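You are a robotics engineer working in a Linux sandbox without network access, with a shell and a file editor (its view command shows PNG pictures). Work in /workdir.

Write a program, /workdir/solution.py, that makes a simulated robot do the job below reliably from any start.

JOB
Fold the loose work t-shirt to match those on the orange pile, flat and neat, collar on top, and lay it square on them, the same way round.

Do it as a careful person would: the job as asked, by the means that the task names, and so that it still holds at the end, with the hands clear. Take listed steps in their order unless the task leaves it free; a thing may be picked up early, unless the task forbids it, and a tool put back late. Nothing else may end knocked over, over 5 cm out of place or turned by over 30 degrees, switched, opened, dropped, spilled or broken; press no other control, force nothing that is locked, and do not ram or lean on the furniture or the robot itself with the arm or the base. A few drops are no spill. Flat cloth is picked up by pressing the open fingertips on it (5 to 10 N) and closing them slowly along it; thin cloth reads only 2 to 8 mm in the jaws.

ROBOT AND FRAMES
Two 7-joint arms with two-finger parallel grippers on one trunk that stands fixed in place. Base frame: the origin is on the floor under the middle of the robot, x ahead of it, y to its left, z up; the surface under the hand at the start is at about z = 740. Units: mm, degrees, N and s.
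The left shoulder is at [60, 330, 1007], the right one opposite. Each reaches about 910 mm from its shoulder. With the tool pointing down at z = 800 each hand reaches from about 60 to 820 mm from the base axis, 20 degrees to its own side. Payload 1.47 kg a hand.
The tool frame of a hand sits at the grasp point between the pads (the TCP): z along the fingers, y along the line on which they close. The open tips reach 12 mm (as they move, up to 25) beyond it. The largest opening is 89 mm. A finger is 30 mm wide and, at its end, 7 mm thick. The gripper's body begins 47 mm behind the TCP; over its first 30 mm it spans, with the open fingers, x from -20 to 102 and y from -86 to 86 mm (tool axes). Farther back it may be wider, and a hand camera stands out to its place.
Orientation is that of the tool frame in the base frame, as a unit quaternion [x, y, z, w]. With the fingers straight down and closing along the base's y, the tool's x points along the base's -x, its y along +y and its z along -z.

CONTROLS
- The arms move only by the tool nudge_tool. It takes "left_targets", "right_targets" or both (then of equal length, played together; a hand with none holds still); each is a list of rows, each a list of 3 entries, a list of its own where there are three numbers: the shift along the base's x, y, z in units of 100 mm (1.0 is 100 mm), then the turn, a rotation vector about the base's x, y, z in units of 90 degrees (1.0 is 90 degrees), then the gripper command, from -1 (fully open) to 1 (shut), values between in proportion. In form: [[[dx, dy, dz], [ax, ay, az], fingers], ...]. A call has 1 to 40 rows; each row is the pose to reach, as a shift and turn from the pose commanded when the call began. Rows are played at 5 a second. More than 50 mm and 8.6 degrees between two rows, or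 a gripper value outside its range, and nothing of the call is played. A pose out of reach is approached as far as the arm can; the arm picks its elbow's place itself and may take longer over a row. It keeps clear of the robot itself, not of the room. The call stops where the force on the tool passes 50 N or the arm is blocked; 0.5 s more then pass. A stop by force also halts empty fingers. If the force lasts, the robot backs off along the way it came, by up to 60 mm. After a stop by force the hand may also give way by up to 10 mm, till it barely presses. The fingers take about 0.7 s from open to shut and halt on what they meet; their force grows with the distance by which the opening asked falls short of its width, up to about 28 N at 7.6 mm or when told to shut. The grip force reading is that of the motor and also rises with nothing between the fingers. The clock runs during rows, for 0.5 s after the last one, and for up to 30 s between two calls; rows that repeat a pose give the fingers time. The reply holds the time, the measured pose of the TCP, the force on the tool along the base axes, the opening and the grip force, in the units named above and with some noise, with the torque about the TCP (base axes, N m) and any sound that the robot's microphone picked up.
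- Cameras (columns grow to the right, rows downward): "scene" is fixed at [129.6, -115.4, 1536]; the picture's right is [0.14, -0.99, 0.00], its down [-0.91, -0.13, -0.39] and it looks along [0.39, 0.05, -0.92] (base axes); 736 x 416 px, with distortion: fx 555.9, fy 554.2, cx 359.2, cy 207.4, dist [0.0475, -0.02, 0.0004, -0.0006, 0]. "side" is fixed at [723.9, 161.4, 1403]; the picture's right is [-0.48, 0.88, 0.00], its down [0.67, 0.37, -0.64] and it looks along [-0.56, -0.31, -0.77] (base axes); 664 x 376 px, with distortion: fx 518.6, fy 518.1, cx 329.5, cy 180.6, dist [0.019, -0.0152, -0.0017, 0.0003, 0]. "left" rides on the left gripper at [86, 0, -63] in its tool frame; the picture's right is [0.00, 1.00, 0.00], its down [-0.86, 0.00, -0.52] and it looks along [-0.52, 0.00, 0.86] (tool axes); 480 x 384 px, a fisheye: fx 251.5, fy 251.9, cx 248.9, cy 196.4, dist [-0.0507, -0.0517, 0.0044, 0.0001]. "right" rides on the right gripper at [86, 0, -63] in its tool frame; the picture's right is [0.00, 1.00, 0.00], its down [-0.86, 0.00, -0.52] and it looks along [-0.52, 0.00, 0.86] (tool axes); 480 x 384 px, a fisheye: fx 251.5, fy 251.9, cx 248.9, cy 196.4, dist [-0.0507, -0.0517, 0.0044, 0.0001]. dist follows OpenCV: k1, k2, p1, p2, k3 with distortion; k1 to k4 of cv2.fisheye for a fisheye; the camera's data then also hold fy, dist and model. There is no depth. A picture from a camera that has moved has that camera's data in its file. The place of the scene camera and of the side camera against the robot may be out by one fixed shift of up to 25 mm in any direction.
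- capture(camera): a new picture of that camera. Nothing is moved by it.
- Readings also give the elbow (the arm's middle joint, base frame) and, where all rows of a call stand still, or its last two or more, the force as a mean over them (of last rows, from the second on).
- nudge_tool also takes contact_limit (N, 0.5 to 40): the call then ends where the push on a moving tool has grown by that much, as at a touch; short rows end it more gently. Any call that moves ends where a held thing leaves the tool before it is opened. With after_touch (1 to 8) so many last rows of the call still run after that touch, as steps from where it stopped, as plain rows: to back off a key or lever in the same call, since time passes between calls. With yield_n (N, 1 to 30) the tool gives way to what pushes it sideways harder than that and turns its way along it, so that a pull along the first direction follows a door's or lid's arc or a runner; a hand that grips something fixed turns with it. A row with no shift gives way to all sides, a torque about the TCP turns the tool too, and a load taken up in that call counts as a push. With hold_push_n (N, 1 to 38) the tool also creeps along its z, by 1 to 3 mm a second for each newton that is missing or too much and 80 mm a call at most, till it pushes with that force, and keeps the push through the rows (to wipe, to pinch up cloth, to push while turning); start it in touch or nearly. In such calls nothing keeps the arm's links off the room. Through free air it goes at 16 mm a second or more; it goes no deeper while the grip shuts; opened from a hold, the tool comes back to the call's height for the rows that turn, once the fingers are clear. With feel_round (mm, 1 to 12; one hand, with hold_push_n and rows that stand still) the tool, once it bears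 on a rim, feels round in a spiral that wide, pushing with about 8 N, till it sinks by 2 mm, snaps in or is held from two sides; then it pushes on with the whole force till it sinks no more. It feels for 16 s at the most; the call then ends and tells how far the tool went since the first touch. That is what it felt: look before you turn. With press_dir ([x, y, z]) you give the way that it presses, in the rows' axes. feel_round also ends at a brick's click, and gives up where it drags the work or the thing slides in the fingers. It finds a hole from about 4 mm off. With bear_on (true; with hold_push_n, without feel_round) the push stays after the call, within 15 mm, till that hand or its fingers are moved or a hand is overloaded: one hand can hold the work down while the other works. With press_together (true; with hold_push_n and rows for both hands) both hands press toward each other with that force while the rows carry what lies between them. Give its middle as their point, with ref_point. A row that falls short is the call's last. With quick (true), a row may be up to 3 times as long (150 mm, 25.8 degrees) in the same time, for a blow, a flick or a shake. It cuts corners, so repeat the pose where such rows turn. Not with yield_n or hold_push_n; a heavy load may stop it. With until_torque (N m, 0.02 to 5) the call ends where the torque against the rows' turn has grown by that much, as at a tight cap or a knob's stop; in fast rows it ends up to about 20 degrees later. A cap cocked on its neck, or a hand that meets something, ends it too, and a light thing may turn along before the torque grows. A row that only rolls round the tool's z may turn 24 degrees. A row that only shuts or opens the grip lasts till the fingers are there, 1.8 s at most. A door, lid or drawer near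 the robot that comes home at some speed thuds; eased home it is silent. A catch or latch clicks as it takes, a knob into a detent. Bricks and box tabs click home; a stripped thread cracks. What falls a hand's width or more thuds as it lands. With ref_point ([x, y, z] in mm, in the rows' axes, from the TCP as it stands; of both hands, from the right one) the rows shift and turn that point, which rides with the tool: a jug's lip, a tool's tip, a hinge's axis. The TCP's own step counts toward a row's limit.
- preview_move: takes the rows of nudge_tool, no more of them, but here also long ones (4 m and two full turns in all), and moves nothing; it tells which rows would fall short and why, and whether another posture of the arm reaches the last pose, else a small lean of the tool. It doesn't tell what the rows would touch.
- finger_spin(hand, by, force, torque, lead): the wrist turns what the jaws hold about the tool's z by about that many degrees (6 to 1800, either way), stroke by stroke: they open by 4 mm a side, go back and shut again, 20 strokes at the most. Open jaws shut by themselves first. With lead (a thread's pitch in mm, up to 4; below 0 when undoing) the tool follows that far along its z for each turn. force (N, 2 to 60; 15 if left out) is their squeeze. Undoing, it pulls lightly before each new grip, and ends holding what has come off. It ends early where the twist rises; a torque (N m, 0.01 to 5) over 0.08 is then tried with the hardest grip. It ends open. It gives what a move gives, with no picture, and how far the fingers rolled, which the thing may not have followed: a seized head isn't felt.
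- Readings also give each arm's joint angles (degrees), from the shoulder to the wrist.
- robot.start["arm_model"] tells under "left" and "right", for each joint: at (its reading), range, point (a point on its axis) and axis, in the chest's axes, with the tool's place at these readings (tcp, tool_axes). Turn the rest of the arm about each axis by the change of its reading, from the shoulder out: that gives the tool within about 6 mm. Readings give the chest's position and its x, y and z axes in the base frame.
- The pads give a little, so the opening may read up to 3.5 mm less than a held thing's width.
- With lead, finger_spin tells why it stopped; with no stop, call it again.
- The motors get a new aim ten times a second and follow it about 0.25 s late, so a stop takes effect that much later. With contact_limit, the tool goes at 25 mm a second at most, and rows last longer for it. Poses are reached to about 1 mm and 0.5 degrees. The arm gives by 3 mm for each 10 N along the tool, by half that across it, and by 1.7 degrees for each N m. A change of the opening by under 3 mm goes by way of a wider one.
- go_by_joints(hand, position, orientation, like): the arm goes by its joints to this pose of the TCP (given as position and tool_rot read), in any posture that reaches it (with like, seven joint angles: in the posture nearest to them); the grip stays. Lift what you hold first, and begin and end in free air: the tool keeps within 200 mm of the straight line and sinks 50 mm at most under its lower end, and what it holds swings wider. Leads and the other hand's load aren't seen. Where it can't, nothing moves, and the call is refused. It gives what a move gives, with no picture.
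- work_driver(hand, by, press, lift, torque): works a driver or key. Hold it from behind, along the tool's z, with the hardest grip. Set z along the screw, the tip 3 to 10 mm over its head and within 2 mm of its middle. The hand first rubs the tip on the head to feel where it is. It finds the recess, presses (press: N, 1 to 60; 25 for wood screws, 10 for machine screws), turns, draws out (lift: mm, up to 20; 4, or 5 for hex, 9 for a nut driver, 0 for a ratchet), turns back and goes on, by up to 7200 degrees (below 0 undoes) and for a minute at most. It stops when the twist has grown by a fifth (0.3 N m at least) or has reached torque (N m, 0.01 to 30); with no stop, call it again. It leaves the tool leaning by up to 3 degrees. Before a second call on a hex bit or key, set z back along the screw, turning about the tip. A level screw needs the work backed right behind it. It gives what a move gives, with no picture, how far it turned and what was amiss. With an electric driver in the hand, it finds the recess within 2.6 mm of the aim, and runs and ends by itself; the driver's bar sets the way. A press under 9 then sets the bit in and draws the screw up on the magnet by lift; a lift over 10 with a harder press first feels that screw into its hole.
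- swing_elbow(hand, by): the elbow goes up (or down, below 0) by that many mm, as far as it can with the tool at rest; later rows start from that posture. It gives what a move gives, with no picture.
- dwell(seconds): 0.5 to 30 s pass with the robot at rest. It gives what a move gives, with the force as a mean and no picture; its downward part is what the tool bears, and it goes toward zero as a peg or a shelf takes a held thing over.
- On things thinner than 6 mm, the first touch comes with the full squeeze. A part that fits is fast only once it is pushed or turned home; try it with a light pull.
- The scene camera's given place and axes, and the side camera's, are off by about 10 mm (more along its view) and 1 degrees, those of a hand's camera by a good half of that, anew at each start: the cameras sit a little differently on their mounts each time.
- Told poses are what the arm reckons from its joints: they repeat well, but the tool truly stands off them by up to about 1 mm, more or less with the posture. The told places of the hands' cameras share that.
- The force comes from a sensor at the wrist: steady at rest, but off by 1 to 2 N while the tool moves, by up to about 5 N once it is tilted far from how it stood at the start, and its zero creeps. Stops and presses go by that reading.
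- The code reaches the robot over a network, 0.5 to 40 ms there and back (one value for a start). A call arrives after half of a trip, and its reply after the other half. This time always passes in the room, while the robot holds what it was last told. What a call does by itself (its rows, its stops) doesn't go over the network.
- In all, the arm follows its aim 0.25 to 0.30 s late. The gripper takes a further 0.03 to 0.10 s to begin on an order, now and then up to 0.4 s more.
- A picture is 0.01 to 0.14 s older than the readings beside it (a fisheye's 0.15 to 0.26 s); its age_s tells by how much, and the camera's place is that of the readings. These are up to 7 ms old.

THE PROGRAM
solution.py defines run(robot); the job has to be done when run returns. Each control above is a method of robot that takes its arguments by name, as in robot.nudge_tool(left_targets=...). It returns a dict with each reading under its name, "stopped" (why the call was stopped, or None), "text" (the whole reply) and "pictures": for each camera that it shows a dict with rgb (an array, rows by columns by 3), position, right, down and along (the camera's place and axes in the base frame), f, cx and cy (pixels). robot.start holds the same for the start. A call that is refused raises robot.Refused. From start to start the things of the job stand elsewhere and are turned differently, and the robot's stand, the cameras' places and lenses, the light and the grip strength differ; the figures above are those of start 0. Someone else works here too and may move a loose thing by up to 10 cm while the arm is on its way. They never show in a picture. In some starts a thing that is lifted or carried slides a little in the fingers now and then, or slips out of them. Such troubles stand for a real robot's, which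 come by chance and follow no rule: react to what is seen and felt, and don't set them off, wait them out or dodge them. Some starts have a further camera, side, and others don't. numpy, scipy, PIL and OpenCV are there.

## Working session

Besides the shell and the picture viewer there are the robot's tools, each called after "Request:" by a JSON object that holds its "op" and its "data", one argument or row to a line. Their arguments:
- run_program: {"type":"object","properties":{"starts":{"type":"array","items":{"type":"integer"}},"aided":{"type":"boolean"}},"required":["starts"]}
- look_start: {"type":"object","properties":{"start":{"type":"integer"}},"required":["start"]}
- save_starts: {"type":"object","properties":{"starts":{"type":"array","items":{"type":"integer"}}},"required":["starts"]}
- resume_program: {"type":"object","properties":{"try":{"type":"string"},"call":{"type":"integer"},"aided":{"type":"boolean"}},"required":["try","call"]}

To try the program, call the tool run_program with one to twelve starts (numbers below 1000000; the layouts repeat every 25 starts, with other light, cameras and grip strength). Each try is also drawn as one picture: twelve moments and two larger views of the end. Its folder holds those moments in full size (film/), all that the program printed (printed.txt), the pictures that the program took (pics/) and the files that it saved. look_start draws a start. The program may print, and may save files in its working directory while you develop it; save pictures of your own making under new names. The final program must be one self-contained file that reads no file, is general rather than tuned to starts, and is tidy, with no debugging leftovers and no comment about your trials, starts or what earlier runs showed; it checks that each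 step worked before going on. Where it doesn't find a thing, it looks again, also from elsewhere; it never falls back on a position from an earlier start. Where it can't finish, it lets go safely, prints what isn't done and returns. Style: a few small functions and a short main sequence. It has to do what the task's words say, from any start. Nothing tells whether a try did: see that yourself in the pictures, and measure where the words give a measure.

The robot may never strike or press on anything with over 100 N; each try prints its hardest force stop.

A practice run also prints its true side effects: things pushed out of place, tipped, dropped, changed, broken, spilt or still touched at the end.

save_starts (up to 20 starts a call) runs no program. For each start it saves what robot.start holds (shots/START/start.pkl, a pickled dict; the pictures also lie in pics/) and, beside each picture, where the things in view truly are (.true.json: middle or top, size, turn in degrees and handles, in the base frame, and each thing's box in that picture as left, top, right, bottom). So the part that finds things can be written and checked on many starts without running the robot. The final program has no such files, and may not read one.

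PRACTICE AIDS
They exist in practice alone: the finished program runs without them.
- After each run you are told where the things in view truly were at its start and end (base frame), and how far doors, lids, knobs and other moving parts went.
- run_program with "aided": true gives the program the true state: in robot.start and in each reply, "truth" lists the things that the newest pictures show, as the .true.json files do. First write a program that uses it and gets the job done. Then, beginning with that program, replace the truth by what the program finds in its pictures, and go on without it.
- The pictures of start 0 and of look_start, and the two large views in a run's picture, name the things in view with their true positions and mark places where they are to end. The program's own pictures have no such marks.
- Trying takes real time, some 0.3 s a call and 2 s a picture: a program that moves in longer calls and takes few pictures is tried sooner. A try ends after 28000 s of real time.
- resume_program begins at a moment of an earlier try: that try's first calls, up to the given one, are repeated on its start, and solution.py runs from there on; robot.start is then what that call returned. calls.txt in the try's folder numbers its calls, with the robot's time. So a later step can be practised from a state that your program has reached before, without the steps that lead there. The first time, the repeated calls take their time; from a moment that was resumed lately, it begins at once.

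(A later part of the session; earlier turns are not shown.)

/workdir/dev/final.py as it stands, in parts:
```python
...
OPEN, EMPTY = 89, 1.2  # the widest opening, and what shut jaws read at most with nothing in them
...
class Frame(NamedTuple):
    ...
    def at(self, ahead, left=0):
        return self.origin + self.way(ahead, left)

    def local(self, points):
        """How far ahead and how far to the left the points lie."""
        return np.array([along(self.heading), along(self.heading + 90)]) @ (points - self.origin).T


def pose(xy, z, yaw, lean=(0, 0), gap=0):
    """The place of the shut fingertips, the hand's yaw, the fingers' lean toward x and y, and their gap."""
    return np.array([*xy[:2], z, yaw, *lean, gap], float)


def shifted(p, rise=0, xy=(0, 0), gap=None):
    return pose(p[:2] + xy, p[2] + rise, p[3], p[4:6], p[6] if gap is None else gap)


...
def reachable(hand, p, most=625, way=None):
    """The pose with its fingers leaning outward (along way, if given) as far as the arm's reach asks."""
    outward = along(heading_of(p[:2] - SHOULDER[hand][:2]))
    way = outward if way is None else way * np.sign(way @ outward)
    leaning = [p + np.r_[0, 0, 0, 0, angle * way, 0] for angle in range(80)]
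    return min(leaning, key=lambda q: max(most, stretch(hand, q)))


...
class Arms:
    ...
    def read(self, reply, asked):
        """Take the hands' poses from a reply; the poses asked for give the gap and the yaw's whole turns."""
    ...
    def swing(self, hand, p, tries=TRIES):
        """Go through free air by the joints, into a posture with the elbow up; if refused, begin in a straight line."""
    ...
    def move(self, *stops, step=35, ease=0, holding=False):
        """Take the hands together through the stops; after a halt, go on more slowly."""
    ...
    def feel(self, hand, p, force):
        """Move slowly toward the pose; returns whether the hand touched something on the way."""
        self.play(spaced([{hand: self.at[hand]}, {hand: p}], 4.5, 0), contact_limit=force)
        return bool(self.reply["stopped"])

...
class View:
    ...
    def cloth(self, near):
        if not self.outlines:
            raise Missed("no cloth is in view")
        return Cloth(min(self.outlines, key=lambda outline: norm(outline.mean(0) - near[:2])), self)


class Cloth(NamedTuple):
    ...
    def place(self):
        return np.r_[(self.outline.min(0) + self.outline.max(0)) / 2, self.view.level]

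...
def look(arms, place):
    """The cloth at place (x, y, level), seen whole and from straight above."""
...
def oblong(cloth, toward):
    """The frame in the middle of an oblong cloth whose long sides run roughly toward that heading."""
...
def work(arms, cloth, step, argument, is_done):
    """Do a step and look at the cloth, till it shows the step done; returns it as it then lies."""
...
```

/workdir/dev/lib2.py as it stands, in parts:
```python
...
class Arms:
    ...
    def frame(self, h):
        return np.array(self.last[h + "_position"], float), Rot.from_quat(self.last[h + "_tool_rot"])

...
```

```bash
cd /workdir; cat dev/final.py
```

```text
"""Fold the loose t-shirt like those on the pile and lay it square on them.

The shirt is hung by its hem and one shoulder and laid on its front, which folds that side in.
The other side is folded in, then the hem up to the collar. The pile is slid within reach of
both hands, the packet is laid on it collar up, and the pile is slid back to its place.

Lengths are in mm and angles in degrees, in the base frame.
"""
import re
from contextlib import suppress
from typing import NamedTuple

import cv2
import numpy as np
from numpy.linalg import norm
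from scipy.interpolate import interp1d
from scipy.ndimage import gaussian_filter1d
from scipy.optimize import least_squares
from scipy.spatial import cKDTree
from scipy.spatial.transform import Rotation as Rot

HANDS = ("left", "right")
SIDE = {"left": 1, "right": -1}
SHOULDER = {hand: np.array([60, 330 * SIDE[hand], 1007]) for hand in HANDS}
DOWN = Rot.from_quat([0, 1, 0, 0])
TIP, OPEN_TIP = 25, 12  # how far shut and open fingertips reach beyond the TCP
LENS = (86, 0, -63)  # the hand camera's place in the tool frame
OPEN, EMPTY = 89, 1.2  # the widest opening, and what shut jaws read at most with nothing in them
TABLE = 741
FLAT = TABLE + 3  # the level of cloth that lies flat
SHIRT_LENGTH, SHIRT_WIDTH, SLEEVE_SPAN = 677, 494, 750
TRIES = 4

CELL = 2.0  # of a plan view, whose cells lie at GRID
GRID = np.stack(np.meshgrid(np.arange(1000, 100, -CELL), np.arange(700, -900, -CELL), indexing="ij"), -1)
FINGER_ROW = 235  # a hand camera shows the fingers below this row


class Trouble(Exception):
    """The job cannot go on."""


class Missed(Trouble):
    """A step went wrong in a way that allows another try."""


# ---------------------------------------------------------------- geometry

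def along(angle):
    return np.array([np.cos(np.radians(angle)), np.sin(np.radians(angle))])


def heading_of(vector):
    return np.degrees(np.arctan2(vector[1], vector[0]))


class Frame(NamedTuple):
    """A place and heading on the table, with the size of what lies there."""
    origin: np.ndarray
    heading: float
    length: float = 0
    width: float = 0

    def way(self, ahead, left=0):
        return ahead * along(self.heading) + left * along(self.heading + 90)

    def at(self, ahead, left=0):
        return self.origin + self.way(ahead, left)

    def local(self, points):
        """How far ahead and how far to the left the points lie."""
        return np.array([along(self.heading), along(self.heading + 90)]) @ (points - self.origin).T


def pose(xy, z, yaw, lean=(0, 0), gap=0):
    """The place of the shut fingertips, the hand's yaw, the fingers' lean toward x and y, and their gap."""
    return np.array([*xy[:2], z, yaw, *lean, gap], float)


def shifted(p, rise=0, xy=(0, 0), gap=None):
    return pose(p[:2] + xy, p[2] + rise, p[3], p[4:6], p[6] if gap is None else gap)


def tilt(lean):
    return Rot.from_rotvec([lean[1], -lean[0], 0], degrees=True)


def tool_frame(p):
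    rotation = tilt(p[4:6]) * Rot.from_euler("z", p[3], degrees=True) * DOWN
    return p[:3] - rotation.apply([0, 0, TIP]), rotation


def stretch(hand, p):
    """How far the pose takes the wrist from the shoulder; the arm is straight at about 650."""
    tcp, rotation = tool_frame(p)
    axis = rotation.apply([0, 0, 1])
    wrist = tcp - 247 * axis - SHOULDER[hand]
    return np.hypot(wrist @ axis, norm(np.cross(wrist, axis)) - 76)


def reachable(hand, p, most=625, way=None):
    """The pose with its fingers leaning outward (along way, if given) as far as the arm's reach asks."""
    outward = along(heading_of(p[:2] - SHOULDER[hand][:2]))
    way = outward if way is None else way * np.sign(way @ outward)
    leaning = [p + np.r_[0, 0, 0, 0, angle * way, 0] for angle in range(80)]
    return min(leaning, key=lambda q: max(most, stretch(hand, q)))


def spaced(stops, step, ease):
    """Rows through the stops (poses by hand), at most step apart and slower for ease rows at each end."""
    ways = np.array([[stop[hand] for hand in stops[0]] for stop in stops])
    change = np.diff(ways, axis=0)
    turn = abs(change[..., 3]) + norm(change[..., 4:6], axis=2)
    cost = [norm(change[..., :3], axis=2) / step, turn / (22 if step > 50 else 7.5), abs(change[..., 6]) / 15]
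    marks = np.r_[0, np.cumsum(np.max(cost, axis=(0, 2)) + 1e-6)]
    count = np.arange(1, np.ceil(marks[-1]) + ease + 1)
    done = np.cumsum(np.minimum(ease + 1, np.minimum(count, count[::-1])))
    times = done / done[-1] * marks[-1]
    rows = interp1d(marks, ways, axis=0)(times)
    rows[..., 6] = ways[np.searchsorted(marks, times), :, 6]
    return [dict(zip(stops[0], row)) for row in rows]


# ---------------------------------------------------------------- arms

class Arms:
    """Both arms, moved by poses, and their cameras."""

    def __init__(self, robot):
        self.robot = robot
        self.mount = {hand: np.zeros(6) for hand in HANDS}
        self.read(robot.start, {hand: pose((0, 0), 0, 0, gap=OPEN) for hand in HANDS})
        self.trail = [self.at]

    def tool(self, hand):
        return np.array(self.reply[hand + "_position"]), Rot.from_quat(self.reply[hand + "_tool_rot"])

    def width(self, hand):
        return self.reply[hand + "_gripper_width"]

    def read(self, reply, asked):
        """Take the hands' poses from a reply; the poses asked for give the gap and the yaw's whole turns."""
        self.reply, self.at = reply, {}
        for hand, p in asked.items():
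            tcp, rotation = self.tool(hand)
            axis = rotation.apply([0, 0, 1])
            lean = along(heading_of(axis)) * np.degrees(np.arctan2(norm(axis[:2]), -axis[2]))
            yaw = heading_of((tilt(lean).inv() * rotation).apply([-1, 0, 0]))
            tip = tcp + TIP * axis
            self.at[hand] = pose(tip, tip[2], p[3] + (yaw - p[3] + 180) % 360 - 180, lean, p[6])

    def swing(self, hand, p, tries=TRIES):
        """Go through free air by the joints, into a posture with the elbow up; if refused, begin in a straight line."""
        now = self.at[hand]
        p = shifted(reachable(hand, p), gap=now[6])
        tcp, rotation = tool_frame(p)
        turn = -SIDE[hand] * heading_of(p[:2] - SHOULDER[hand][:2])
        like = [turn, -10, 0, 105, 0, 85, SIDE[hand] * p[3] - 180 + turn]
        try:
            reply = self.robot.go_by_joints(hand=hand, position=tcp.tolist(), orientation=rotation.as_quat().tolist(), like=like)
        except self.robot.Refused as why:
            if not tries:
                raise Trouble(f"the {hand} arm cannot go on: {why}") from why
            self.move({hand: reachable(hand, shifted(now, max(0, p[2] - now[2]) / 2, (p - now)[:2] / 2))})
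            return self.swing(hand, p, tries - 1)
        self.read(reply, {**self.at, hand: p})
        self.trail = [self.at]
        if reply["stopped"]:
            raise Missed(reply["stopped"])

    def park(self, hand):
        p = pose((440, 350 * SIDE[hand]), 1070, 180 * SIDE[hand])
        if norm(p[:4] - self.at[hand][:4]) > 10:
            self.swing(hand, p)

    def target(self, hand, p):
        (tcp, rotation), (now, turned) = tool_frame(p), self.tool(hand)
        turn = (rotation * turned.inv()).as_rotvec(degrees=True)
        return [((tcp - now) / 100).tolist(), (turn / 90).tolist(), float(1 - 2 * p[6] / OPEN)]

    def play(self, rows, **options):
        """Play rows (poses by hand) in one call; returns those that are still to be played."""
        targets = {hand + "_targets": [self.target(hand, row[hand]) for row in rows[:40]] for hand in rows[0]}
        reply = self.robot.nudge_tool(**targets, **options)
        halt = re.search(r"row (\d+)", reply["stopped"] or "")
        played = int(halt[1]) - 1 if halt else 40
        self.trail += [{**self.at, **row} for row in rows[:played]]
        self.read(reply, self.trail[-1])
        return rows[played:]

    def move(self, *stops, step=35, ease=0, holding=False):
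        """Take the hands together through the stops; after a halt, go on more slowly."""
        halts = 0
        while stops:
            start = {hand: self.at[hand] for hand in stops[0]}
            stops = self.play(spaced([start, *stops], step, ease), quick=step > 50)
            if holding and any(self.at[hand][6] == 0 and self.width(hand) < EMPTY for hand in HANDS):
                raise Missed("the cloth slipped out of the fingers")
            if self.reply["stopped"]:
                halts, step = halts + 1, min(step / 2, 20)
                if halts > 2:
                    raise Trouble(self.reply["stopped"])

    def feel(self, hand, p, force):
        """Move slowly toward the pose; returns whether the hand touched something on the way."""
        self.play(spaced([{hand: self.at[hand]}, {hand: p}], 4.5, 0), contact_limit=force)
        return bool(self.reply["stopped"])

    def let_go(self, gap, draw=(0, 0)):
        """Open the shut hands a little, drawing them off the cloth, and lift them clear."""
        held = {hand: p for hand, p in self.at.items() if p[6] == 0}
        self.play([{hand: shifted(p, 0, np.multiply(draw, k), gap) for hand, p in held.items()} for k in (0.3, 1)])
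        self.move({hand: reachable(hand, shifted(p, 70, draw, gap), 635) for hand, p in held.items()}, step=20)
        self.move({hand: reachable(hand, shifted(p, 200, (30, 0), OPEN)) for hand, p in held.items()}, step=110)
        self.trail = [self.at]

    def go_back(self):
        """Retrace the moves since the hands were last free, which puts down what they hold."""
        self.move(*self.trail[::-1])
        self.trail = [self.at]

    def picture(self, hand):
        self.read(self.robot.dwell(seconds=0.5), self.at)
        return self.robot.capture(camera=hand)["pictures"][hand]


# ---------------------------------------------------------------- seeing

def camera(picture, mount):
    """The camera's place and axes, put right by the shift and turn of its mount."""
    axes = np.array([picture[key] for key in ("right", "down", "along")])
    return picture["position"] + mount[:3] @ axes, Rot.from_rotvec(mount[3:] @ axes, degrees=True).apply(axes)


class View:
    """A hand camera's picture as seen from above on a level, and the outlines of the orange things in it."""

    def __init__(self, picture, mount, level):
        self.picture, self.level = picture, level
        eye, axes = camera(picture, mount)
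        x, y, depth = np.moveaxis((np.insert(GRID, 2, level, axis=2) - eye) @ axes.T, 2, 0)
        angle = np.arctan2(np.hypot(x, y), depth)
        scale = angle * np.polyval([*picture["dist"][3::-1], 1], angle ** 2) / (np.hypot(x, y) + 1e-9)
        columns, rows = picture["f"] * x * scale + picture["cx"], picture["fy"] * y * scale + picture["cy"]
        self.seen = (angle < 1.05) & (rows > 1) & (rows < FINGER_ROW) & (columns > 1) & (columns < picture["rgb"].shape[1] - 2)
        self.rgb = cv2.remap(np.ascontiguousarray(picture["rgb"]), np.float32(columns), np.float32(rows), cv2.INTER_LINEAR)
        red, green, blue = np.moveaxis(cv2.GaussianBlur(self.rgb, (3, 3), 0).astype(float), 2, 0)
        self.orange = self.seen & (red - blue > 0.27 * (red + blue) + 8) & (red > 1.25 * green)
        solid = cv2.morphologyEx(np.uint8(self.orange), cv2.MORPH_OPEN, np.ones((3, 3)))
        found = sorted(cv2.findContours(solid, cv2.RETR_EXTERNAL, cv2.CHAIN_APPROX_NONE)[0], key=cv2.contourArea)
        self.outlines = [GRID[c[:, 0, 1], c[:, 0, 0]] for c in found if cv2.contourArea(c) * CELL ** 2 > 20000]

    def cloth(self, near):
        if not self.outlines:
            raise Missed("no cloth is in view")
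        return Cloth(min(self.outlines, key=lambda outline: norm(outline.mean(0) - near[:2])), self)


class Cloth(NamedTuple):
    outline: np.ndarray
    view: View

    def place(self):
        return np.r_[(self.outline.min(0) + self.outline.max(0)) / 2, self.view.level]

    def cells(self):
        corners = np.int32(np.round((GRID[0, 0] - self.outline) / CELL))[:, ::-1]
        return cv2.fillPoly(np.zeros(GRID.shape[:2], np.uint8), [corners.copy()], 1)

    def is_whole(self):
        return self.view.seen[cv2.dilate(self.cells(), np.ones((5, 5))) > 0].all()

    def has_moved(self, view, near):
        """Whether a later view shows it lying otherwise round that point."""
        around = view.seen & (cv2.dilate(self.cells(), np.ones((37, 37))) > 0) & (norm(GRID - near, axis=2) < 140)
        return cv2.erode(np.uint8(around & (view.orange != self.cells())), np.ones((9, 9))).sum() * CELL ** 2 > 200


def snap(arms, hand, level):
    return View(arms.picture(hand), arms.mount[hand], level)


def view_from(arms, hand, xy, level, z=1200, yaw=180):
    """The view with the hand's camera over xy and the other hand out of the way."""
    p = pose((0, 0), z, yaw * SIDE[hand], -13 * along(yaw * SIDE[hand]))
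    tcp, rotation = tool_frame(p)
    arms.park("left" if hand == "right" else "right")
    arms.swing(hand, shifted(p, 0, xy - (tcp + rotation.apply(LENS))[:2]))
    return snap(arms, hand, level)


def look(arms, place):
    """The cloth at place (x, y, level), seen whole and from straight above."""
    hand = "left" if place[1] > -150 else "right"
    for aside in ((0, 0), (0, 0), (0, 0), (50, 0), (-50, 0), (0, 200), (0, -200)):
        view = view_from(arms, hand, place[:2] + aside, place[2])
        if view.outlines:
            cloth = view.cloth(place)
            if cloth.is_whole() and norm(cloth.place() - place) < 50:
                return cloth
            place = cloth.place()
    raise Trouble("the cloth cannot be seen whole")


def find_both(arms):
    """Rough views of the loose shirt, which is the largest orange thing, and of the pile."""
    for y in (-280, -450, -100):
        view = view_from(arms, "right", np.array([480, y]), FLAT)
        if len(view.outlines) > 1:
            return Cloth(view.outlines[-1], view), Cloth(view.outlines[-2], view)
    raise Trouble("the shirt and the pile are not both in view")


def calibrate(arms, hand, place):
    """Find how the hand's camera sits on its mount, such that its views of the flat shirt agree."""
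    def misfit(mount):
        shapes = []
        for cloth in cloths:
            (told, told_axes), (eye, axes) = (camera(cloth.view.picture, m) for m in (arms.mount[hand], mount))
            rays = (np.insert(cloth.outline, 2, FLAT, axis=1) - told) @ told_axes.T @ axes
            shapes.append((eye + rays * (FLAT - eye[2]) / rays[:, 2:])[:, :2])
        first, points = shapes[0], np.vstack(shapes[1:])[::6]
        normals = (np.roll(first, 3, 0) - np.roll(first, -3, 0))[:, ::-1] * (1, -1)
        nearest = cKDTree(first).query(points)[1]
        gaps = np.sum((points - first[nearest]) * normals[nearest], axis=1) / (norm(normals[nearest], axis=1) + 1e-9)
        return np.r_[gaps, mount * (0.3, 0.3, 0.2, 3, 3, 3)]

    for _ in range(TRIES):
        cloths = [view_from(arms, hand, place[:2] + (ahead, aside * SIDE[hand]), FLAT, z, yaw).cloth(place)
< truncated lines 331-379 >
... abs(norm(left - right) - SLEEVE_SPAN) > 70 or not 90 < rise < 210:
        raise Missed("the shirt does not lie with its sleeves spread and its collar away from the robot")
    return Frame(frame.at(rise), heading)


def hem_of(shirt, neck):
    """The frame in the middle of the hem, which lies turned up on the chest; its seam is the longest dark line."""
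    light, offsets = np.log(shirt.view.rgb[..., 1] + 1.0), GRID - neck.origin
    chest = (cv2.erode(shirt.cells(), np.ones((13, 13))) > 0) & (offsets @ neck.way(1) > -250) & (offsets @ neck.way(0, 1) < 160)
    dark, points = (cv2.GaussianBlur(light, (0, 0), 3) - light)[chest], offsets[chest]
    lines = []
    for skew in np.arange(-35, 35, 0.25):
        bins = np.int32(np.round(points @ along(neck.heading + skew))) + 1000
        sums = gaussian_filter1d(np.bincount(bins, dark - dark.mean()), 1.5)
        lines.append((sums.max(), skew, sums.argmax() - 1000))
    strength, skew, seam = max(lines)
    if strength < 3 * np.median([line[0] for line in lines]):
        raise Missed("the hem cannot be made out")
    crease = (SHIRT_LENGTH - seam - 14) / (1 + np.cos(np.radians(skew)))
    return Frame(neck.at(-crease) + (SHIRT_LENGTH - crease) * along(neck.heading + skew), neck.heading + skew)


def loose_side(shirt):
    """Of a shirt with its near side folded in: that fold, pointing across it, and the far hem corner and sleeve tip."""
    side = side_of(shirt.outline, 180)
    fold = Frame(side.origin, side.heading - 180)
    left = fold.local(shirt.outline)[1]
    return fold, farthest(shirt.outline[left < -100], fold.heading - 60), farthest(shirt.outline[left > 50], fold.heading + 15)


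def lies_open(shirt):
    fold, corner, tip = loose_side(shirt)
    length = np.ptp(fold.local(shirt.outline)[1])
    return length > SHIRT_LENGTH - 50 and fold.local(corner)[0] > 0.62 * SHIRT_WIDTH and fold.local(tip)[0] > 0.58 * SLEEVE_SPAN


def measure_pile(arms, place):
    """The pile, seen on the level at which a light touch finds its top."""
    arms.park("left")
    arms.swing("right", pose(place, TABLE + 150, -180))
    if not arms.feel("right", shifted(arms.at["right"], -150), 3):
        raise Trouble("the top of the pile cannot be felt")
    top = arms.at["right"][2] + TIP - OPEN_TIP
    arms.move({"right": shifted(arms.at["right"], 120)})
    pile = look(arms, np.r_[place[:2], top])
    frame, moments = oblong(pile, 0), cv2.moments(np.float32(pile.outline))
    if frame.length < frame.width or frame.local(np.array([moments["m10"], moments["m01"]]) / moments["m00"])[0] > 0:
        raise Trouble("the collars of the pile do not point away from the robot")
    return pile


# ---------------------------------------------------------------- handling

def pinch(arms, cloth, goals, force, sweep=(0, 0), least=EMPTY):
    """Press the open fingers on the cloth at the goals and shut them slowly, while the hands shift by sweep."""
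    arms.move({hand: reachable(hand, shifted(p, 90), 640) for hand, p in goals.items()}, step=45)
    if any(cloth.has_moved(snap(arms, hand, cloth.view.level), p[:2]) for hand, p in goals.items()):
        raise Missed("the cloth has moved")
    arms.move({hand: reachable(hand, shifted(p, 40), 643) for hand, p in goals.items()}, goals, step=25)
    wide = max(p[6] for p in goals.values())
    rows = [{hand: shifted(p, 0, np.multiply(sweep, 1 - gap / wide), gap) for hand, p in goals.items()}
            for gap in (wide, wide, *np.arange(wide, 7, -5), 0, 0)]
    for _ in range(TRIES):
        rows = rows and arms.play(rows, hold_push_n=force, press_dir=[0, 0, -1])
    if rows or any(arms.width(hand) < least for hand in goals):
        raise Missed("the fingers did not get hold of the cloth")


def abreast(frame, ahead, z, lean=0):
    """Poses for both hands, the frame's width apart, with their fingers shutting along its heading."""
    splay = np.interp(frame.width, (150, 240), (11, 4))
    left = pose(frame.at(ahead, frame.width / 2), z, frame.heading + 270, frame.way(lean, -splay))
    right = pose(frame.at(ahead, -frame.width / 2), z, frame.heading - 90, frame.way(lean, splay))
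    round_trunk = along(heading_of(left[:2] - SHOULDER["left"][:2]) - np.interp(left[0], (220, 380), (24, 0)))
    return {"left": reachable("left", left, 628, round_trunk), "right": reachable("right", right, 628)}


def grip_end(arms, cloth, inset, bite, gap, lean, force, sweep, least):
    """Take the right-hand end of an oblong cloth in both hands; returns the frame between them."""
    frame = oblong(cloth, -90)
    ahead, left = frame.local(cloth.outline)
    over = abreast(Frame(np.array([450, np.clip(frame.at(frame.length / 2)[1], -150, 40)]), -90, 0, 360), 0, TABLE + 200)
    goals = {}
    for hand in HANDS:
        aside = SIDE[hand] * (frame.width / 2 - inset)
        edge = np.median(ahead[(ahead > 0) & (abs(left - aside) < 20)])
        p = pose(frame.at(edge - bite + gap / 2, aside), TABLE + 8, frame.heading + 90 + 180 * SIDE[hand],
                 frame.way(-lean, -SIDE[hand] * (inset - 25) * 0.225), gap)
        goals[hand] = reachable(hand, reachable(hand, p, 642, frame.way(0, 1)), 643)
        arms.swing(hand, over[hand])
    pinch(arms, cloth, goals, force, frame.way(-sweep), least)
    left, right = (arms.at[hand][:2] for hand in HANDS)
    return Frame((left + right) / 2, frame.heading, frame.length, (left - right) @ frame.way(0, 1))


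def draw_nearer(arms, shirt, distance):
    """Drag the doubled shirt toward the robot by the middle of its crease."""
    crease = side_of(shirt.outline, 190)
    grip = pose(crease.at(-5), TABLE + 8, crease.heading - 270, crease.way(-6), 42)
    arms.swing("right", shifted(grip, 150))
    pinch(arms, shirt, {"right": grip}, 6, crease.way(-21))
    held = shifted(arms.at["right"], 10)
    arms.move({"right": held}, {"right": shifted(held, 0, crease.way(distance))}, step=20)
    arms.let_go(30)
    return shirt.place() + (*crease.way(distance), 0)


def turn_over(arms, shirt, pile_edge):
    """Hang the shirt by its hem and right shoulder and lay it on its front, from the far side toward the robot."""
    neck = neck_of(shirt)
    hem = hem_of(shirt, neck)
    arms.park("left")
    beyond = norm(hem.at(0, -122) - SHOULDER["right"][:2]) - 680
    if beyond > 0:
        return draw_nearer(arms, shirt, 1.1 * beyond + 18)

    edge = reachable("right", pose(hem.at(-3, -162), TABLE + 7, hem.heading - 270, hem.way(-6), 36), 635, hem.way(0, 1))
    arms.swing("right", shifted(edge, 150))
    pinch(arms, shirt, {"right": edge}, 2.5)
    held, aloft = arms.at["right"], pose(neck.at(-330, -200), TABLE + 285, neck.heading - 240, neck.way(20))
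    way = shifted(held, 40, hem.way(-20)), shifted((held + aloft) / 2, 30), aloft
    arms.move(*({"right": p} for p in way), ease=1, holding=True)
    shoulder = reachable("left", pose(neck.at(-32, -146), TABLE + 3, neck.heading + 180, gap=36), 635, neck.way(1))
    pinch(arms, shirt, {"left": shoulder}, 5)

    y = max(90, pile_edge + 417)

    def across(x, rise, yaw, right_lean, left_lean, span=634):
        return {"left": pose((x, y + span / 2), TABLE + rise, 270, (left_lean, 0)),
                "right": pose((x, y - span / 2), TABLE + rise, -180 - yaw, right_lean * along(90 - yaw))}

    lifted = {"left": shifted(arms.at["left"], 120, (-20, 0)), "right": shifted(aloft, 10)}
    arms.move(lifted, across(520, 400, 30, 50, 30, 574), across(600, 555, 20, 70, 50), across(830, 555, 42, 75, 70),
              step=40, ease=2, holding=True)
    arms.move(across(820, 510, 42, 75, 68), across(680, 360, 20, 70, 45), across(455, 150, 0, 45, 15),
              across(310, 40, 0, 15, 0), across(285, 15, 0, 8, 0), ease=1)
    arms.let_go(30)
    return np.array([515, y + 10, FLAT])


def fold_side(arms, shirt, width):
    """Fold the far side and its sleeve over, so that the shirt becomes that wide."""
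    fold, corner, tip = loose_side(shirt)
    grips = {"left": pose(tip + fold.way(-27, 18), TABLE + 9, fold.heading + 277, gap=40),
             "right": pose(corner + fold.way(-3, 24), TABLE + 9, fold.heading - 90, gap=40)}
    radius = {hand: fold.local(p[:2])[0] - width - 18 for hand, p in grips.items()}
    grips = {hand: p for hand, p in grips.items() if radius[hand] > 15}
    if not grips:
        raise Trouble("the side of the shirt has not folded straight")
    for hand, p in grips.items():
        arms.swing(hand, shifted(p, 200))
    pinch(arms, shirt, {hand: reachable(hand, p, 642) for hand, p in grips.items()}, 5)

    def on_arc(hand, part):
        p, r = grips[hand], radius[hand]
        xy, rise = p[:2] + fold.way(r * (np.cos(np.pi * part) - 1)), 0.7 * r * np.sin(np.pi * part) + 8 + 14 * part
        return reachable(hand, pose(xy, TABLE + rise, p[3] - (14 * part if hand == "left" else 0)), 635)

    arms.move(*({hand: on_arc(hand, part) for hand in grips} for part in np.linspace(0.1, 1, 10)), step=30, ease=1)
    arms.let_go(36)
    return np.r_[fold.at(width / 2), FLAT + 4]


def fold_up(arms, strip, length):
    """Fold the hem up toward the collar, so that the packet becomes that long."""
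    if oblong(strip, -90).length < SHIRT_LENGTH - 70:
        raise Trouble("the hem has not folded up straight")
    grip = grip_end(arms, strip, inset=38, bite=26, gap=42, lean=6, force=6, sweep=21, least=EMPTY)

    def way(*stops):
        return [abreast(grip, ahead, TABLE + rise) for ahead, rise in stops]

    arms.move(*way((0, 60), (10, 160), (20, 240)), step=30, ease=1, holding=True)
    arms.move(*way((-80, 265), (-200, 290), (-310, 260)), ease=1, holding=True)
    collar = grip.local(snap(arms, "left", strip.view.level).cloth(grip.at(-400)).outline)[0].min()
    end = collar + 2 * length - grip.length + 34
    arms.move(*way((end + 110, 190), (end + 40, 95), (end, 34)), step=30, ease=1)
    arms.let_go(44)
    return np.r_[grip.at(collar + length / 2), FLAT + 11]


def slide(arms, pile, to):
    """Push the pile sideways, at its foot, till it is abreast of that point; returns it as it then lies."""
    for _ in range(TRIES):
        frame, place = oblong(pile, 0), pile.place()
        aside = frame.local(to)[1]
        if abs(aside) < 15:
            return pile
        way = frame.way(0, np.sign(aside))
        foot = pose(frame.at(4) - way * (frame.width / 2 + 49), TABLE - 8, frame.heading - 90, 6 * way, OPEN)
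        arms.swing("right", shifted(foot, 170))
        arms.move({"right": reachable("right", shifted(foot, 100), 640)})
        if not arms.feel("right", foot, 8):
            arms.move({"right": shifted(foot, 0, to - frame.origin + 30 * way)}, step=14, ease=1)
            place[:2] = to
        clear = shifted(arms.at["right"], 0, -25 * way)
        arms.move({"right": clear}, {"right": reachable("right", shifted(clear, 170))}, step=25)
        pile = look(arms, place)
    raise Trouble("the pile does not slide to where it should")


def within_reach(pile, packet):
    """Where the left hand, too, reaches over the pile's far end, with room left beside the packet."""
    frame = oblong(pile, 0)
    needed = min(range(0, 400, 5), key=lambda by: max(780, norm(frame.at(200, 95 + by) - SHOULDER["left"][:2])))
    room = packet.outline[:, 1].min() - pile.outline[:, 1].max() - 122
    return frame.at(0, min(max(needed, -370 - frame.origin[1]), room))


def lay_on(arms, packet, pile):
    """Hang the packet by its fold, turn it, and lay it on the pile from the collar end toward the robot."""
    goal = oblong(pile, 0)
    if not is_oblong(packet, goal.length, goal.width):
        raise Trouble("the packet has come undone")
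    grip = grip_end(arms, packet, inset=52, bite=38, gap=48, lean=9, force=8, sweep=0, least=5.8)
    goal, top, hang = goal._replace(width=grip.width), pile.view.level, grip.length - 15
    arms.move(*(abreast(grip, ahead, TABLE + rise) for ahead, rise in ((0, 70), (-25, 200), (-50, 330), (-50, 445))),
              ease=1, holding=True)

    def carried(part):
        origin = grip.at(-50) + (goal.at(190) - grip.at(-50)) * (part, part ** 2)
        heading = grip.heading + (goal.heading - grip.heading) * min(1, 1.25 * part)
        z = np.interp(part, (0, 1), (TABLE + 445, top + hang + 25))
        return abreast(Frame(origin, heading, 0, grip.width), 0, z, 35 * part)

    arms.move(*map(carried, np.linspace(0.1, 1, 10)), ease=3, holding=True)
    end = 26 - grip.length / 2
    way = (190, hang - 8, 35), (135, hang - 33, 35), (end + 175, 200, 20), (end + 70, 100, 5), (end + 25, 52, 0), (end, 26, 0)
    arms.move(*(abreast(goal, ahead, top + rise, lean) for ahead, rise, lean in way), step=30, ease=1)
    arms.let_go(32, goal.way(-9))
    return pile.place() + (0, 0, 15)


# ---------------------------------------------------------------- the job

def work(arms, cloth, step, argument, is_done):
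    """Do a step and look at the cloth, till it shows the step done; returns it as it then lies."""
    why = "it does not lie as it should"
    for _ in range(TRIES):
        try:
            place = step(arms, cloth, argument)
        except Missed as miss:
            arms.go_back()
            place, why = cloth.place(), miss
        cloth = look(arms, place)
        if is_done(cloth):
            return cloth
    raise Trouble(f"{step.__name__.replace('_', ' ')}: {why}")


def fold_shirt(arms):
    """Returns the folded shirt and the pile."""
    shirt, pile = find_both(arms)
    for hand in ("right", "left"):
        calibrate(arms, hand, shirt.place())
    shirt = work(arms, look(arms, shirt.place()), turn_over, pile.outline[:, 1].max(), lies_open)
    pile = measure_pile(arms, pile.place())
    size = oblong(pile, 0)
    strip = work(arms, shirt, fold_side, size.width + 6, lambda cloth: is_oblong(cloth, SHIRT_LENGTH + 20, size.width))
    packet = work(arms, strip, fold_up, size.length - 3, lambda cloth: is_oblong(cloth, size.length, size.width))
    return packet, look(arms, pile.place())


def stack(arms, packet, pile):
    """Bring the pile near, lay the packet on it, and put the pile back whatever comes of that."""
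    home = oblong(pile, 0).origin
    pile = slide(arms, pile, within_reach(pile, packet))
    frame = oblong(pile, 0)
    try:
        pile = work(arms, packet, lay_on, pile, lambda cloth: norm(frame.local(cloth.place()[:2])) < 80)
    except (Trouble, arms.robot.Refused):
        arms.go_back()
        slide(arms, look(arms, pile.place()), home)
        raise
    overhang = max(abs(frame.local(pile.outline)).max(axis=1) - (frame.length / 2, frame.width / 2))
    slide(arms, pile, home)
    if overhang > 30:
        raise Trouble(f"the shirt lies on the pile, but stands out by {overhang:.0f} mm")


def run(robot):
    arms = Arms(robot)
    try:
        stack(arms, *fold_shirt(arms))
        print("Done: the shirt lies folded on the pile.")
    except Exception as why:
        print("Not done: the shirt does not lie folded and square on the pile;", why)
        with suppress(Trouble, robot.Refused):
            arms.go_back()
```

```bash
cd /workdir; cat dev/spy.py; echo ------; cat dev/x0.py; echo ------; cat dev/x1.py; echo -----; cat dev/rel.py; echo ----; cat dev/xs.sh; ls runs | tail -30
```

```text
# ======== development only
import time as _time, traceback as _tb
_T0, _LOG = _time.time(), []
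np.set_printoptions(suppress=True, precision=1, linewidth=200)


def log(*a):
    _LOG.append(" ".join(str(x) for x in a))
    open("log.txt", "w").write("\n".join(_LOG) + "\n")


class Spy:
    def __init__(self, robot):
        self.robot, self.start, self.Refused, self.n, self.last = robot, robot.start, robot.Refused, 0, robot.start

    def __getattr__(self, name):
        def call(**kw):
            self.n += 1
            r = getattr(self.robot, name)(**kw)
            self.last = r
            I = lambda v: [int(round(x)) for x in v]
            where = "/".join(f.name for f in _tb.extract_stack()[:-1] if f.name in globals() and f.name not in ("run", "work", "fold_shirt", "stack", "wrapped", "snap"))
            if name == "capture":
                log("#%d capture %s %s" % (self.n, kw["camera"], where))
                for t in r.get("truth") or []:
                    log("TRUTH", where, {k: v for k, v in t.items() if k in ("name", "centre", "yaw", "corners", "own_corners", "neck", "top_z")})
            elif name != "dwell":
                short = [x for x in r["text"].split("\n") if "out of reach" in x or "short" in x]
                log("#%d %s %s t=%.1f wall=%.0f" % (self.n, name[:5], where, r["clock"], _time.time() - _T0), "STOP " + r["stopped"] if r["stopped"] else "", "SHORT %s" % short if short else "",
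                    *[f"| {h[0]} p={I(r[h+'_position'])} F={r[h+'_contact_force']} w={r[h+'_gripper_width']} g={r[h+'_finger_force']} q={I(r[h+'_joint angles'])}" for h in HANDS])
            return r
        return call


def _show(x):
    if isinstance(x, Cloth):
        try:
            return "cloth at %s %s" % (x.place(), _show(oblong(x, 0 if x.place()[1] < -150 else -90)))
        except Exception as e:
            return "cloth at %s (%r)" % (x.place(), e)
    if isinstance(x, Frame):
        return "frame %s" % np.round([*x.origin, x.heading, x.length, x.width], 1).tolist()
    if isinstance(x, tuple):
        return [_show(y) for y in x]
    return x


def _watch(name):
    inner = globals()[name]
    def wrapped(*a, **kw):
        try:
            out = inner(*a, **kw)
        except Exception as e:
            log("RAISED", name, repr(e))
            raise
        log("GOT", name, a[0].mount[a[1]] if name == "calibrate" else _show(out))
        return out
    wrapped.__name__ = name
    globals()[name] = wrapped


for _n in "calibrate look neck_of hem_of loose_side measure_pile grip_end pinch slide within_reach turn_over fold_side fold_up lay_on".split():
    _watch(_n)
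_run = run


def run(robot):
    try:
        _run(Spy(robot))
    except Exception:
        log(_tb.format_exc())
        print("crashed")
------

def setup(robot):
    arms = Arms(robot)
    arms.mount = {"right": np.array(MOUNT[0]), "left": np.array(MOUNT[1])}
    arms.at["left"][3] += 360 * (arms.at["left"][3] < 0)
    arms.at["right"][3] -= 360 * (arms.at["right"][3] > 0)
    packet = look(arms, np.array(PACKET))
    pile = look(arms, np.array(PILE))
    return arms, packet, pile


def profile(arms, goal):
    arms.park("left")
    arms.swing("right", pose(goal.at(0, 330), TABLE + 100, goal.heading + 90, goal.way(0, -62)))
    arms.picture("right")
------
MOUNT = [[1.4, -3, 9.4, 0.5, -0.3, -1], [2.7, -1.6, 4.1, 0, -0.3, 0.6]]
PACKET, PILE = [417, 166, 755.], [408, -315, 798.6]


def _run(robot):
    arms, packet, pile = setup(robot)
    goal, top = oblong(pile, 0), pile.view.level
    look(arms, lay_on(arms, packet, pile))
    profile(arms, goal)
    arms.swing("right", pose(goal.at(-140), top + 150, goal.heading - 90))
    for aside in (0, 45, -45, 90, -90, 120):
        p = reachable("right", pose(goal.at(-135, aside), top + 60, goal.heading - 90, gap=36))
        arms.move({"right": p})
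        arms.feel("right", shifted(p, -65), 6)
        arms.move({"right": p})
        arms.picture("right")
    look(arms, np.r_[goal.origin, top + 15])
    profile(arms, goal)
-----
# rel.py RUN : the landed shirt (truth) in the frame of the pile's top shirt
import sys,glob,ast,numpy as np
for d in sorted(glob.glob(f'runs/{int(sys.argv[1]):03d}_*'),key=lambda d:int(d.split('start')[1])):
    L=open(d+'/log.txt').read().split('\n')
    T=[(i,ast.literal_eval(l[l.index('{'):])) for i,l in enumerate(L) if l.startswith('TRUTH')]
    lo=[t for i,t in T if 'loose' in t['name']]; pl=[t for i,t in T if 'folded' in t['name'] and t['centre'][2]>780]
    if not lo or not pl: print(d,'no truth'); continue
    t,p=lo[-1],pl[-1]; P=np.array(p['centre'][:2]); a=np.radians(p['yaw']+90); f=np.array([np.cos(a),np.sin(a)]); lft=np.array([-f[1],f[0]])
    F=lambda c:'(%4d %4d %3d)'%((np.array(c[:2])-P)@f,(np.array(c[:2])-P)@lft,c[2]-799)
    print(d[5:],'pile moved',np.array(p['centre'][:2])-pl[0]['centre'][:2],p['yaw']-pl[0]['yaw'],'neck',F(t['neck']),'corners',*map(F,t['corners']),'top',t['top_z']-799)
    print('       own',*map(F,t['own_corners']))
    for l in L:
        if l.startswith('GOT look') or l.startswith('RAISED'): print('         ',l[:140])
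----
d=$(ls -d runs/* | tail -1); echo $d
python3 - $d <<'P'
import sys,ast,numpy as np,re
L=open(sys.argv[1]+'/log.txt').read().split('\n'); p=None
for l in L:
    if l.startswith('TRUTH') and 'folded' in l:
        q=ast.literal_eval(l[l.index('{'):])
        if q['centre'][2]>780: p=q
P=np.array(p['centre'][:2]); a=np.radians(p['yaw']+90); f=np.array([np.cos(a),np.sin(a)]); lft=np.array([-f[1],f[0]])
F=lambda c:'(%4d %4d %3d)'%((np.array(c[:2])-P)@f,(np.array(c[:2])-P)@lft,c[2]-799)
for l in L:
    if l.startswith('TRUTH') and 'loose' in l:
        t=ast.literal_eval(l[l.index('{'):])
        if t['centre'][2]>800: print(l[6:l.index('{')][:22].ljust(22),'mean',t['centre'][2]-799,'top',t['top_z']-799,'neck',F(t['neck']),*map(F,sorted(t['corners'])))
    elif 'STOP' in l or 'SHORT' in l or 'RAISED' in l or l.startswith('GOT look') or 'Error' in l or ('nudge' in l and 'lay_on' in l): print('   ',re.sub(r'STOP[^|]*','STOP ',re.sub(r'q=\[[^]]*\]','',l))[:230])
P
029_start122
029_start123
030_start101
031_start101
032_start103
032_start105
032_start106
032_start107
032_start109
032_start110
032_start111
032_start112
032_start114
032_start116
032_start119
032_start123
033_start102
033_start104
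033_start106
033_start108
033_start111
033_start113
033_start115
033_start117
033_start118
033_start120
033_start121
033_start123
034_start102
035_start121
```

```bash
cd /workdir; sed -n 325,385p dev/final.py; cat dev/ov.py; ls runs/035_start121 runs/035_start121/pics | head -60; cat runs/035_start121/printed.txt
```

```text
        gaps = np.sum((points - first[nearest]) * normals[nearest], axis=1) / (norm(normals[nearest], axis=1) + 1e-9)
        return np.r_[gaps, mount * (0.3, 0.3, 0.2, 3, 3, 3)]

    for _ in range(TRIES):
        cloths = [view_from(arms, hand, place[:2] + (ahead, aside * SIDE[hand]), FLAT, z, yaw).cloth(place)
                  for ahead, aside, z, yaw in ((0, 50, 1200, 180), (0, 250, 1200, 180), (140, 100, 930, 180), (-60, 150, 1130, 20))]
        fit = least_squares(misfit, np.zeros(6), loss="cauchy", f_scale=2, x_scale=(5, 5, 5, 0.5, 0.5, 0.5), max_nfev=30)
        if np.median(abs(fit.fun)) < 2.5:
            arms.mount[hand] = fit.x
            return
        place = cloths[0].place()
    raise Trouble("the views of the shirt do not agree")


def farthest(points, heading):
    return points[np.argmax(points @ along(heading))]


def side_of(outline, facing):
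    """The straight side of an outline that faces roughly that way, as a frame that points out of it."""
    for _ in range(5):
        frame = Frame(outline.mean(0), facing)
        ahead, left = frame.local(outline)
        keep = (ahead > ahead.max() / 2) & (left > left.min() + 55) & (left < left.max() - 55)
        slope, offset = np.polyfit(left[keep], ahead[keep], 1)
        facing -= np.degrees(np.arctan(slope))
    return Frame(frame.at(offset), facing)


def oblong(cloth, toward):
    """The frame in the middle of an oblong cloth whose long sides run roughly toward that heading."""
    left, right = side_of(cloth.outline, toward + 90), side_of(cloth.outline, toward - 90)
    frame = Frame((left.origin + right.origin) / 2, (left.heading + right.heading) / 2)
    ahead = frame.local(cloth.outline)[0]
    middle = frame.at((ahead.min() + ahead.max()) / 2)
    return Frame(middle, frame.heading, np.ptp(ahead) + CELL, norm(left.origin - right.origin) + CELL)


def is_oblong(cloth, length, width):
    """Whether the cloth lies across the table as an oblong of about that size, with nothing sticking out."""
    frame = oblong(cloth, -90)
    return abs(frame.length - length) < 60 and frame.width > width - 50 and np.ptp(frame.local(cloth.outline)[1]) < width + 55


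def neck_of(shirt):
    """The frame at the neck of a shirt with both sleeves spread, pointing out of the collar."""
    heading = 0
    for _ in range(2):
        left, right = farthest(shirt.outline, heading + 75), farthest(shirt.outline, heading - 75)
        heading = heading_of(left - right) - 90
    frame = Frame((left + right) / 2, heading)
    ahead, aside = frame.local(shirt.outline)
    rise = ahead[abs(aside) < 15].max()
    if abs(norm(left - right) - SLEEVE_SPAN) > 70 or not 90 < rise < 210:
        raise Missed("the shirt does not lie with its sleeves spread and its collar away from the robot")
    return Frame(frame.at(rise), heading)


def hem_of(shirt, neck):
    """The frame in the middle of the hem, which lies turned up on the chest; its seam is the longest dark line."""
    light, offsets = np.log(shirt.view.rgb[..., 1] + 1.0), GRID - neck.origin
import sys,glob; sys.path.insert(0,'dev')
from lib0 import *
import json
def load(f):
    p=json.load(open(f[:-4]+'.json')); p={k:(np.array(v) if isinstance(v,list) else v) for k,v in p.items()}
    p['rgb']=cv2.imread(f)[:,:,::-1].copy(); return p
def grid(im,res,xr,yr):
    im=im.copy()
    for x in range(100,1000,100):
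        r=int((xr[1]-x)/res); cv2.line(im,(0,r),(8,r),(255,255,0),1); cv2.putText(im,str(x),(10,r+4),0,0.35,(255,255,0),1)
    for y in range(-800,800,100):
        c=int((yr[1]-y)/res); cv2.line(im,(c,0),(c,8),(255,255,0),1); cv2.putText(im,str(y),(c-12,20),0,0.35,(255,255,0),1)
    for x in range(100,1000,100):
        for y in range(-800,800,100):
            cv2.circle(im,(int((yr[1]-y)/res),int((xr[1]-x)/res)),1,(255,255,255),-1)
    return im
if __name__=='__main__':
    # ov.py run cols res z x0 x1 y0 y1 sel...   (sel: cam:index)
    run=sys.argv[1]; cols=int(sys.argv[2]); res=float(sys.argv[3]); z=float(sys.argv[4]); xr=tuple(map(int,sys.argv[5:7])); yr=tuple(map(int,sys.argv[7:9]))
    runs=sorted(glob.glob(f'runs/{int(run):03d}_*') if run.isdigit() else glob.glob('runs/'+run)); ims=[]
    for r in runs:
        for sel in sys.argv[9:]:
            cam,i=sel.split(':'); fs=sorted(glob.glob(f'{r}/pics/*_{cam}.png'))
            try: f=fs[int(i)]
            except IndexError: continue
            im=grid(ortho(load(f),z,res,xr,yr),res,xr,yr); cv2.putText(im,r[14:]+' '+f.split('/')[-1][:-4],(30,im.shape[0]-8),0,0.5,(255,255,255),1); ims.append(im)
    while len(ims)%cols: ims.append(ims[0]*0)
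    cv2.imwrite('dev/m.png',np.vstack([np.hstack(ims[i:i+cols]) for i in range(0,len(ims),cols)])[:,:,::-1])
runs/035_start121:
calls.txt
film
film.png
log.txt
pics
printed.txt
solution.py

runs/035_start121/pics:
137_right.json
137_right.png
141_left.json
141_left.png
146_right.json
146_right.png
151_left.json
151_left.png
153_right.json
153_right.png
168_right.json
168_right.png
171_right.json
171_right.png
178_right.json
178_right.png
183_right.json
183_right.png
189_right.json
189_right.png
194_right.json
194_right.png
199_right.json
199_right.png
205_right.json
205_right.png
208_right.json
208_right.png
211_right.json
211_right.png
```

```bash
cd /workdir; python3 - <<'P'
s=open('dev/final.py').read()
s=s.replace('''both hands, the packet is laid on it collar up, and the pile is slid back to its place.
''','''both hands, the packet is laid on it collar up and patted flat, and the pile is slid back.
''')
s=s.replace('''    return pile.place() + (0, 0, 15)

''','''    return pile.place() + (0, 0, 15)


def pat_flat(arms, frame, top):
    """Press the fold at the near end of the stack flat with light touches."""
    arms.swing("right", pose(frame.at(-135), top + 150, frame.heading - 90))
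    for aside in (-90, -45, 45, 90, 120):
        over = reachable("right", pose(frame.at(-135, aside), top + 60, frame.heading - 90, gap=36))
        arms.move({"right": over})
        arms.feel("right", shifted(over, -65), 6)
        arms.move({"right": over})
    arms.move({"right": reachable("right", shifted(over, 140, gap=OPEN))})

''')
s=s.replace('''    frame = oblong(pile, 0)
    try:
        pile = work(arms, packet, lay_on, pile, lambda cloth: norm(frame.local(cloth.place()[:2])) < 80)
''','''    frame, top = oblong(pile, 0), pile.view.level
    try:
        pile = work(arms, packet, lay_on, pile, lambda cloth: norm(frame.local(cloth.place()[:2])) < 80)
        pat_flat(arms, frame, top)
        pile = look(arms, pile.place())
''')
open('dev/final.py','w').write(s)
P
sed -n '/^def stack/,/^def run/p' dev/final.py
sed -i 's/fold_up lay_on"/fold_up lay_on pat_flat"/' dev/spy.py
cat dev/final.py dev/spy.py > solution.py; python3 -c "import ast;ast.parse(open('solution.py').read())"
```

```text
def stack(arms, packet, pile):
    """Bring the pile near, lay the packet on it, and put the pile back whatever comes of that."""
    home = oblong(pile, 0).origin
    pile = slide(arms, pile, within_reach(pile, packet))
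    frame, top = oblong(pile, 0), pile.view.level
    try:
        pile = work(arms, packet, lay_on, pile, lambda cloth: norm(frame.local(cloth.place()[:2])) < 80)
        pat_flat(arms, frame, top)
        pile = look(arms, pile.place())
    except (Trouble, arms.robot.Refused):
        arms.go_back()
        slide(arms, look(arms, pile.place()), home)
        raise
    overhang = max(abs(frame.local(pile.outline)).max(axis=1) - (frame.length / 2, frame.width / 2))
    slide(arms, pile, home)
    if overhang > 30:
        raise Trouble(f"the shirt lies on the pile, but stands out by {overhang:.0f} mm")


def run(robot):
```

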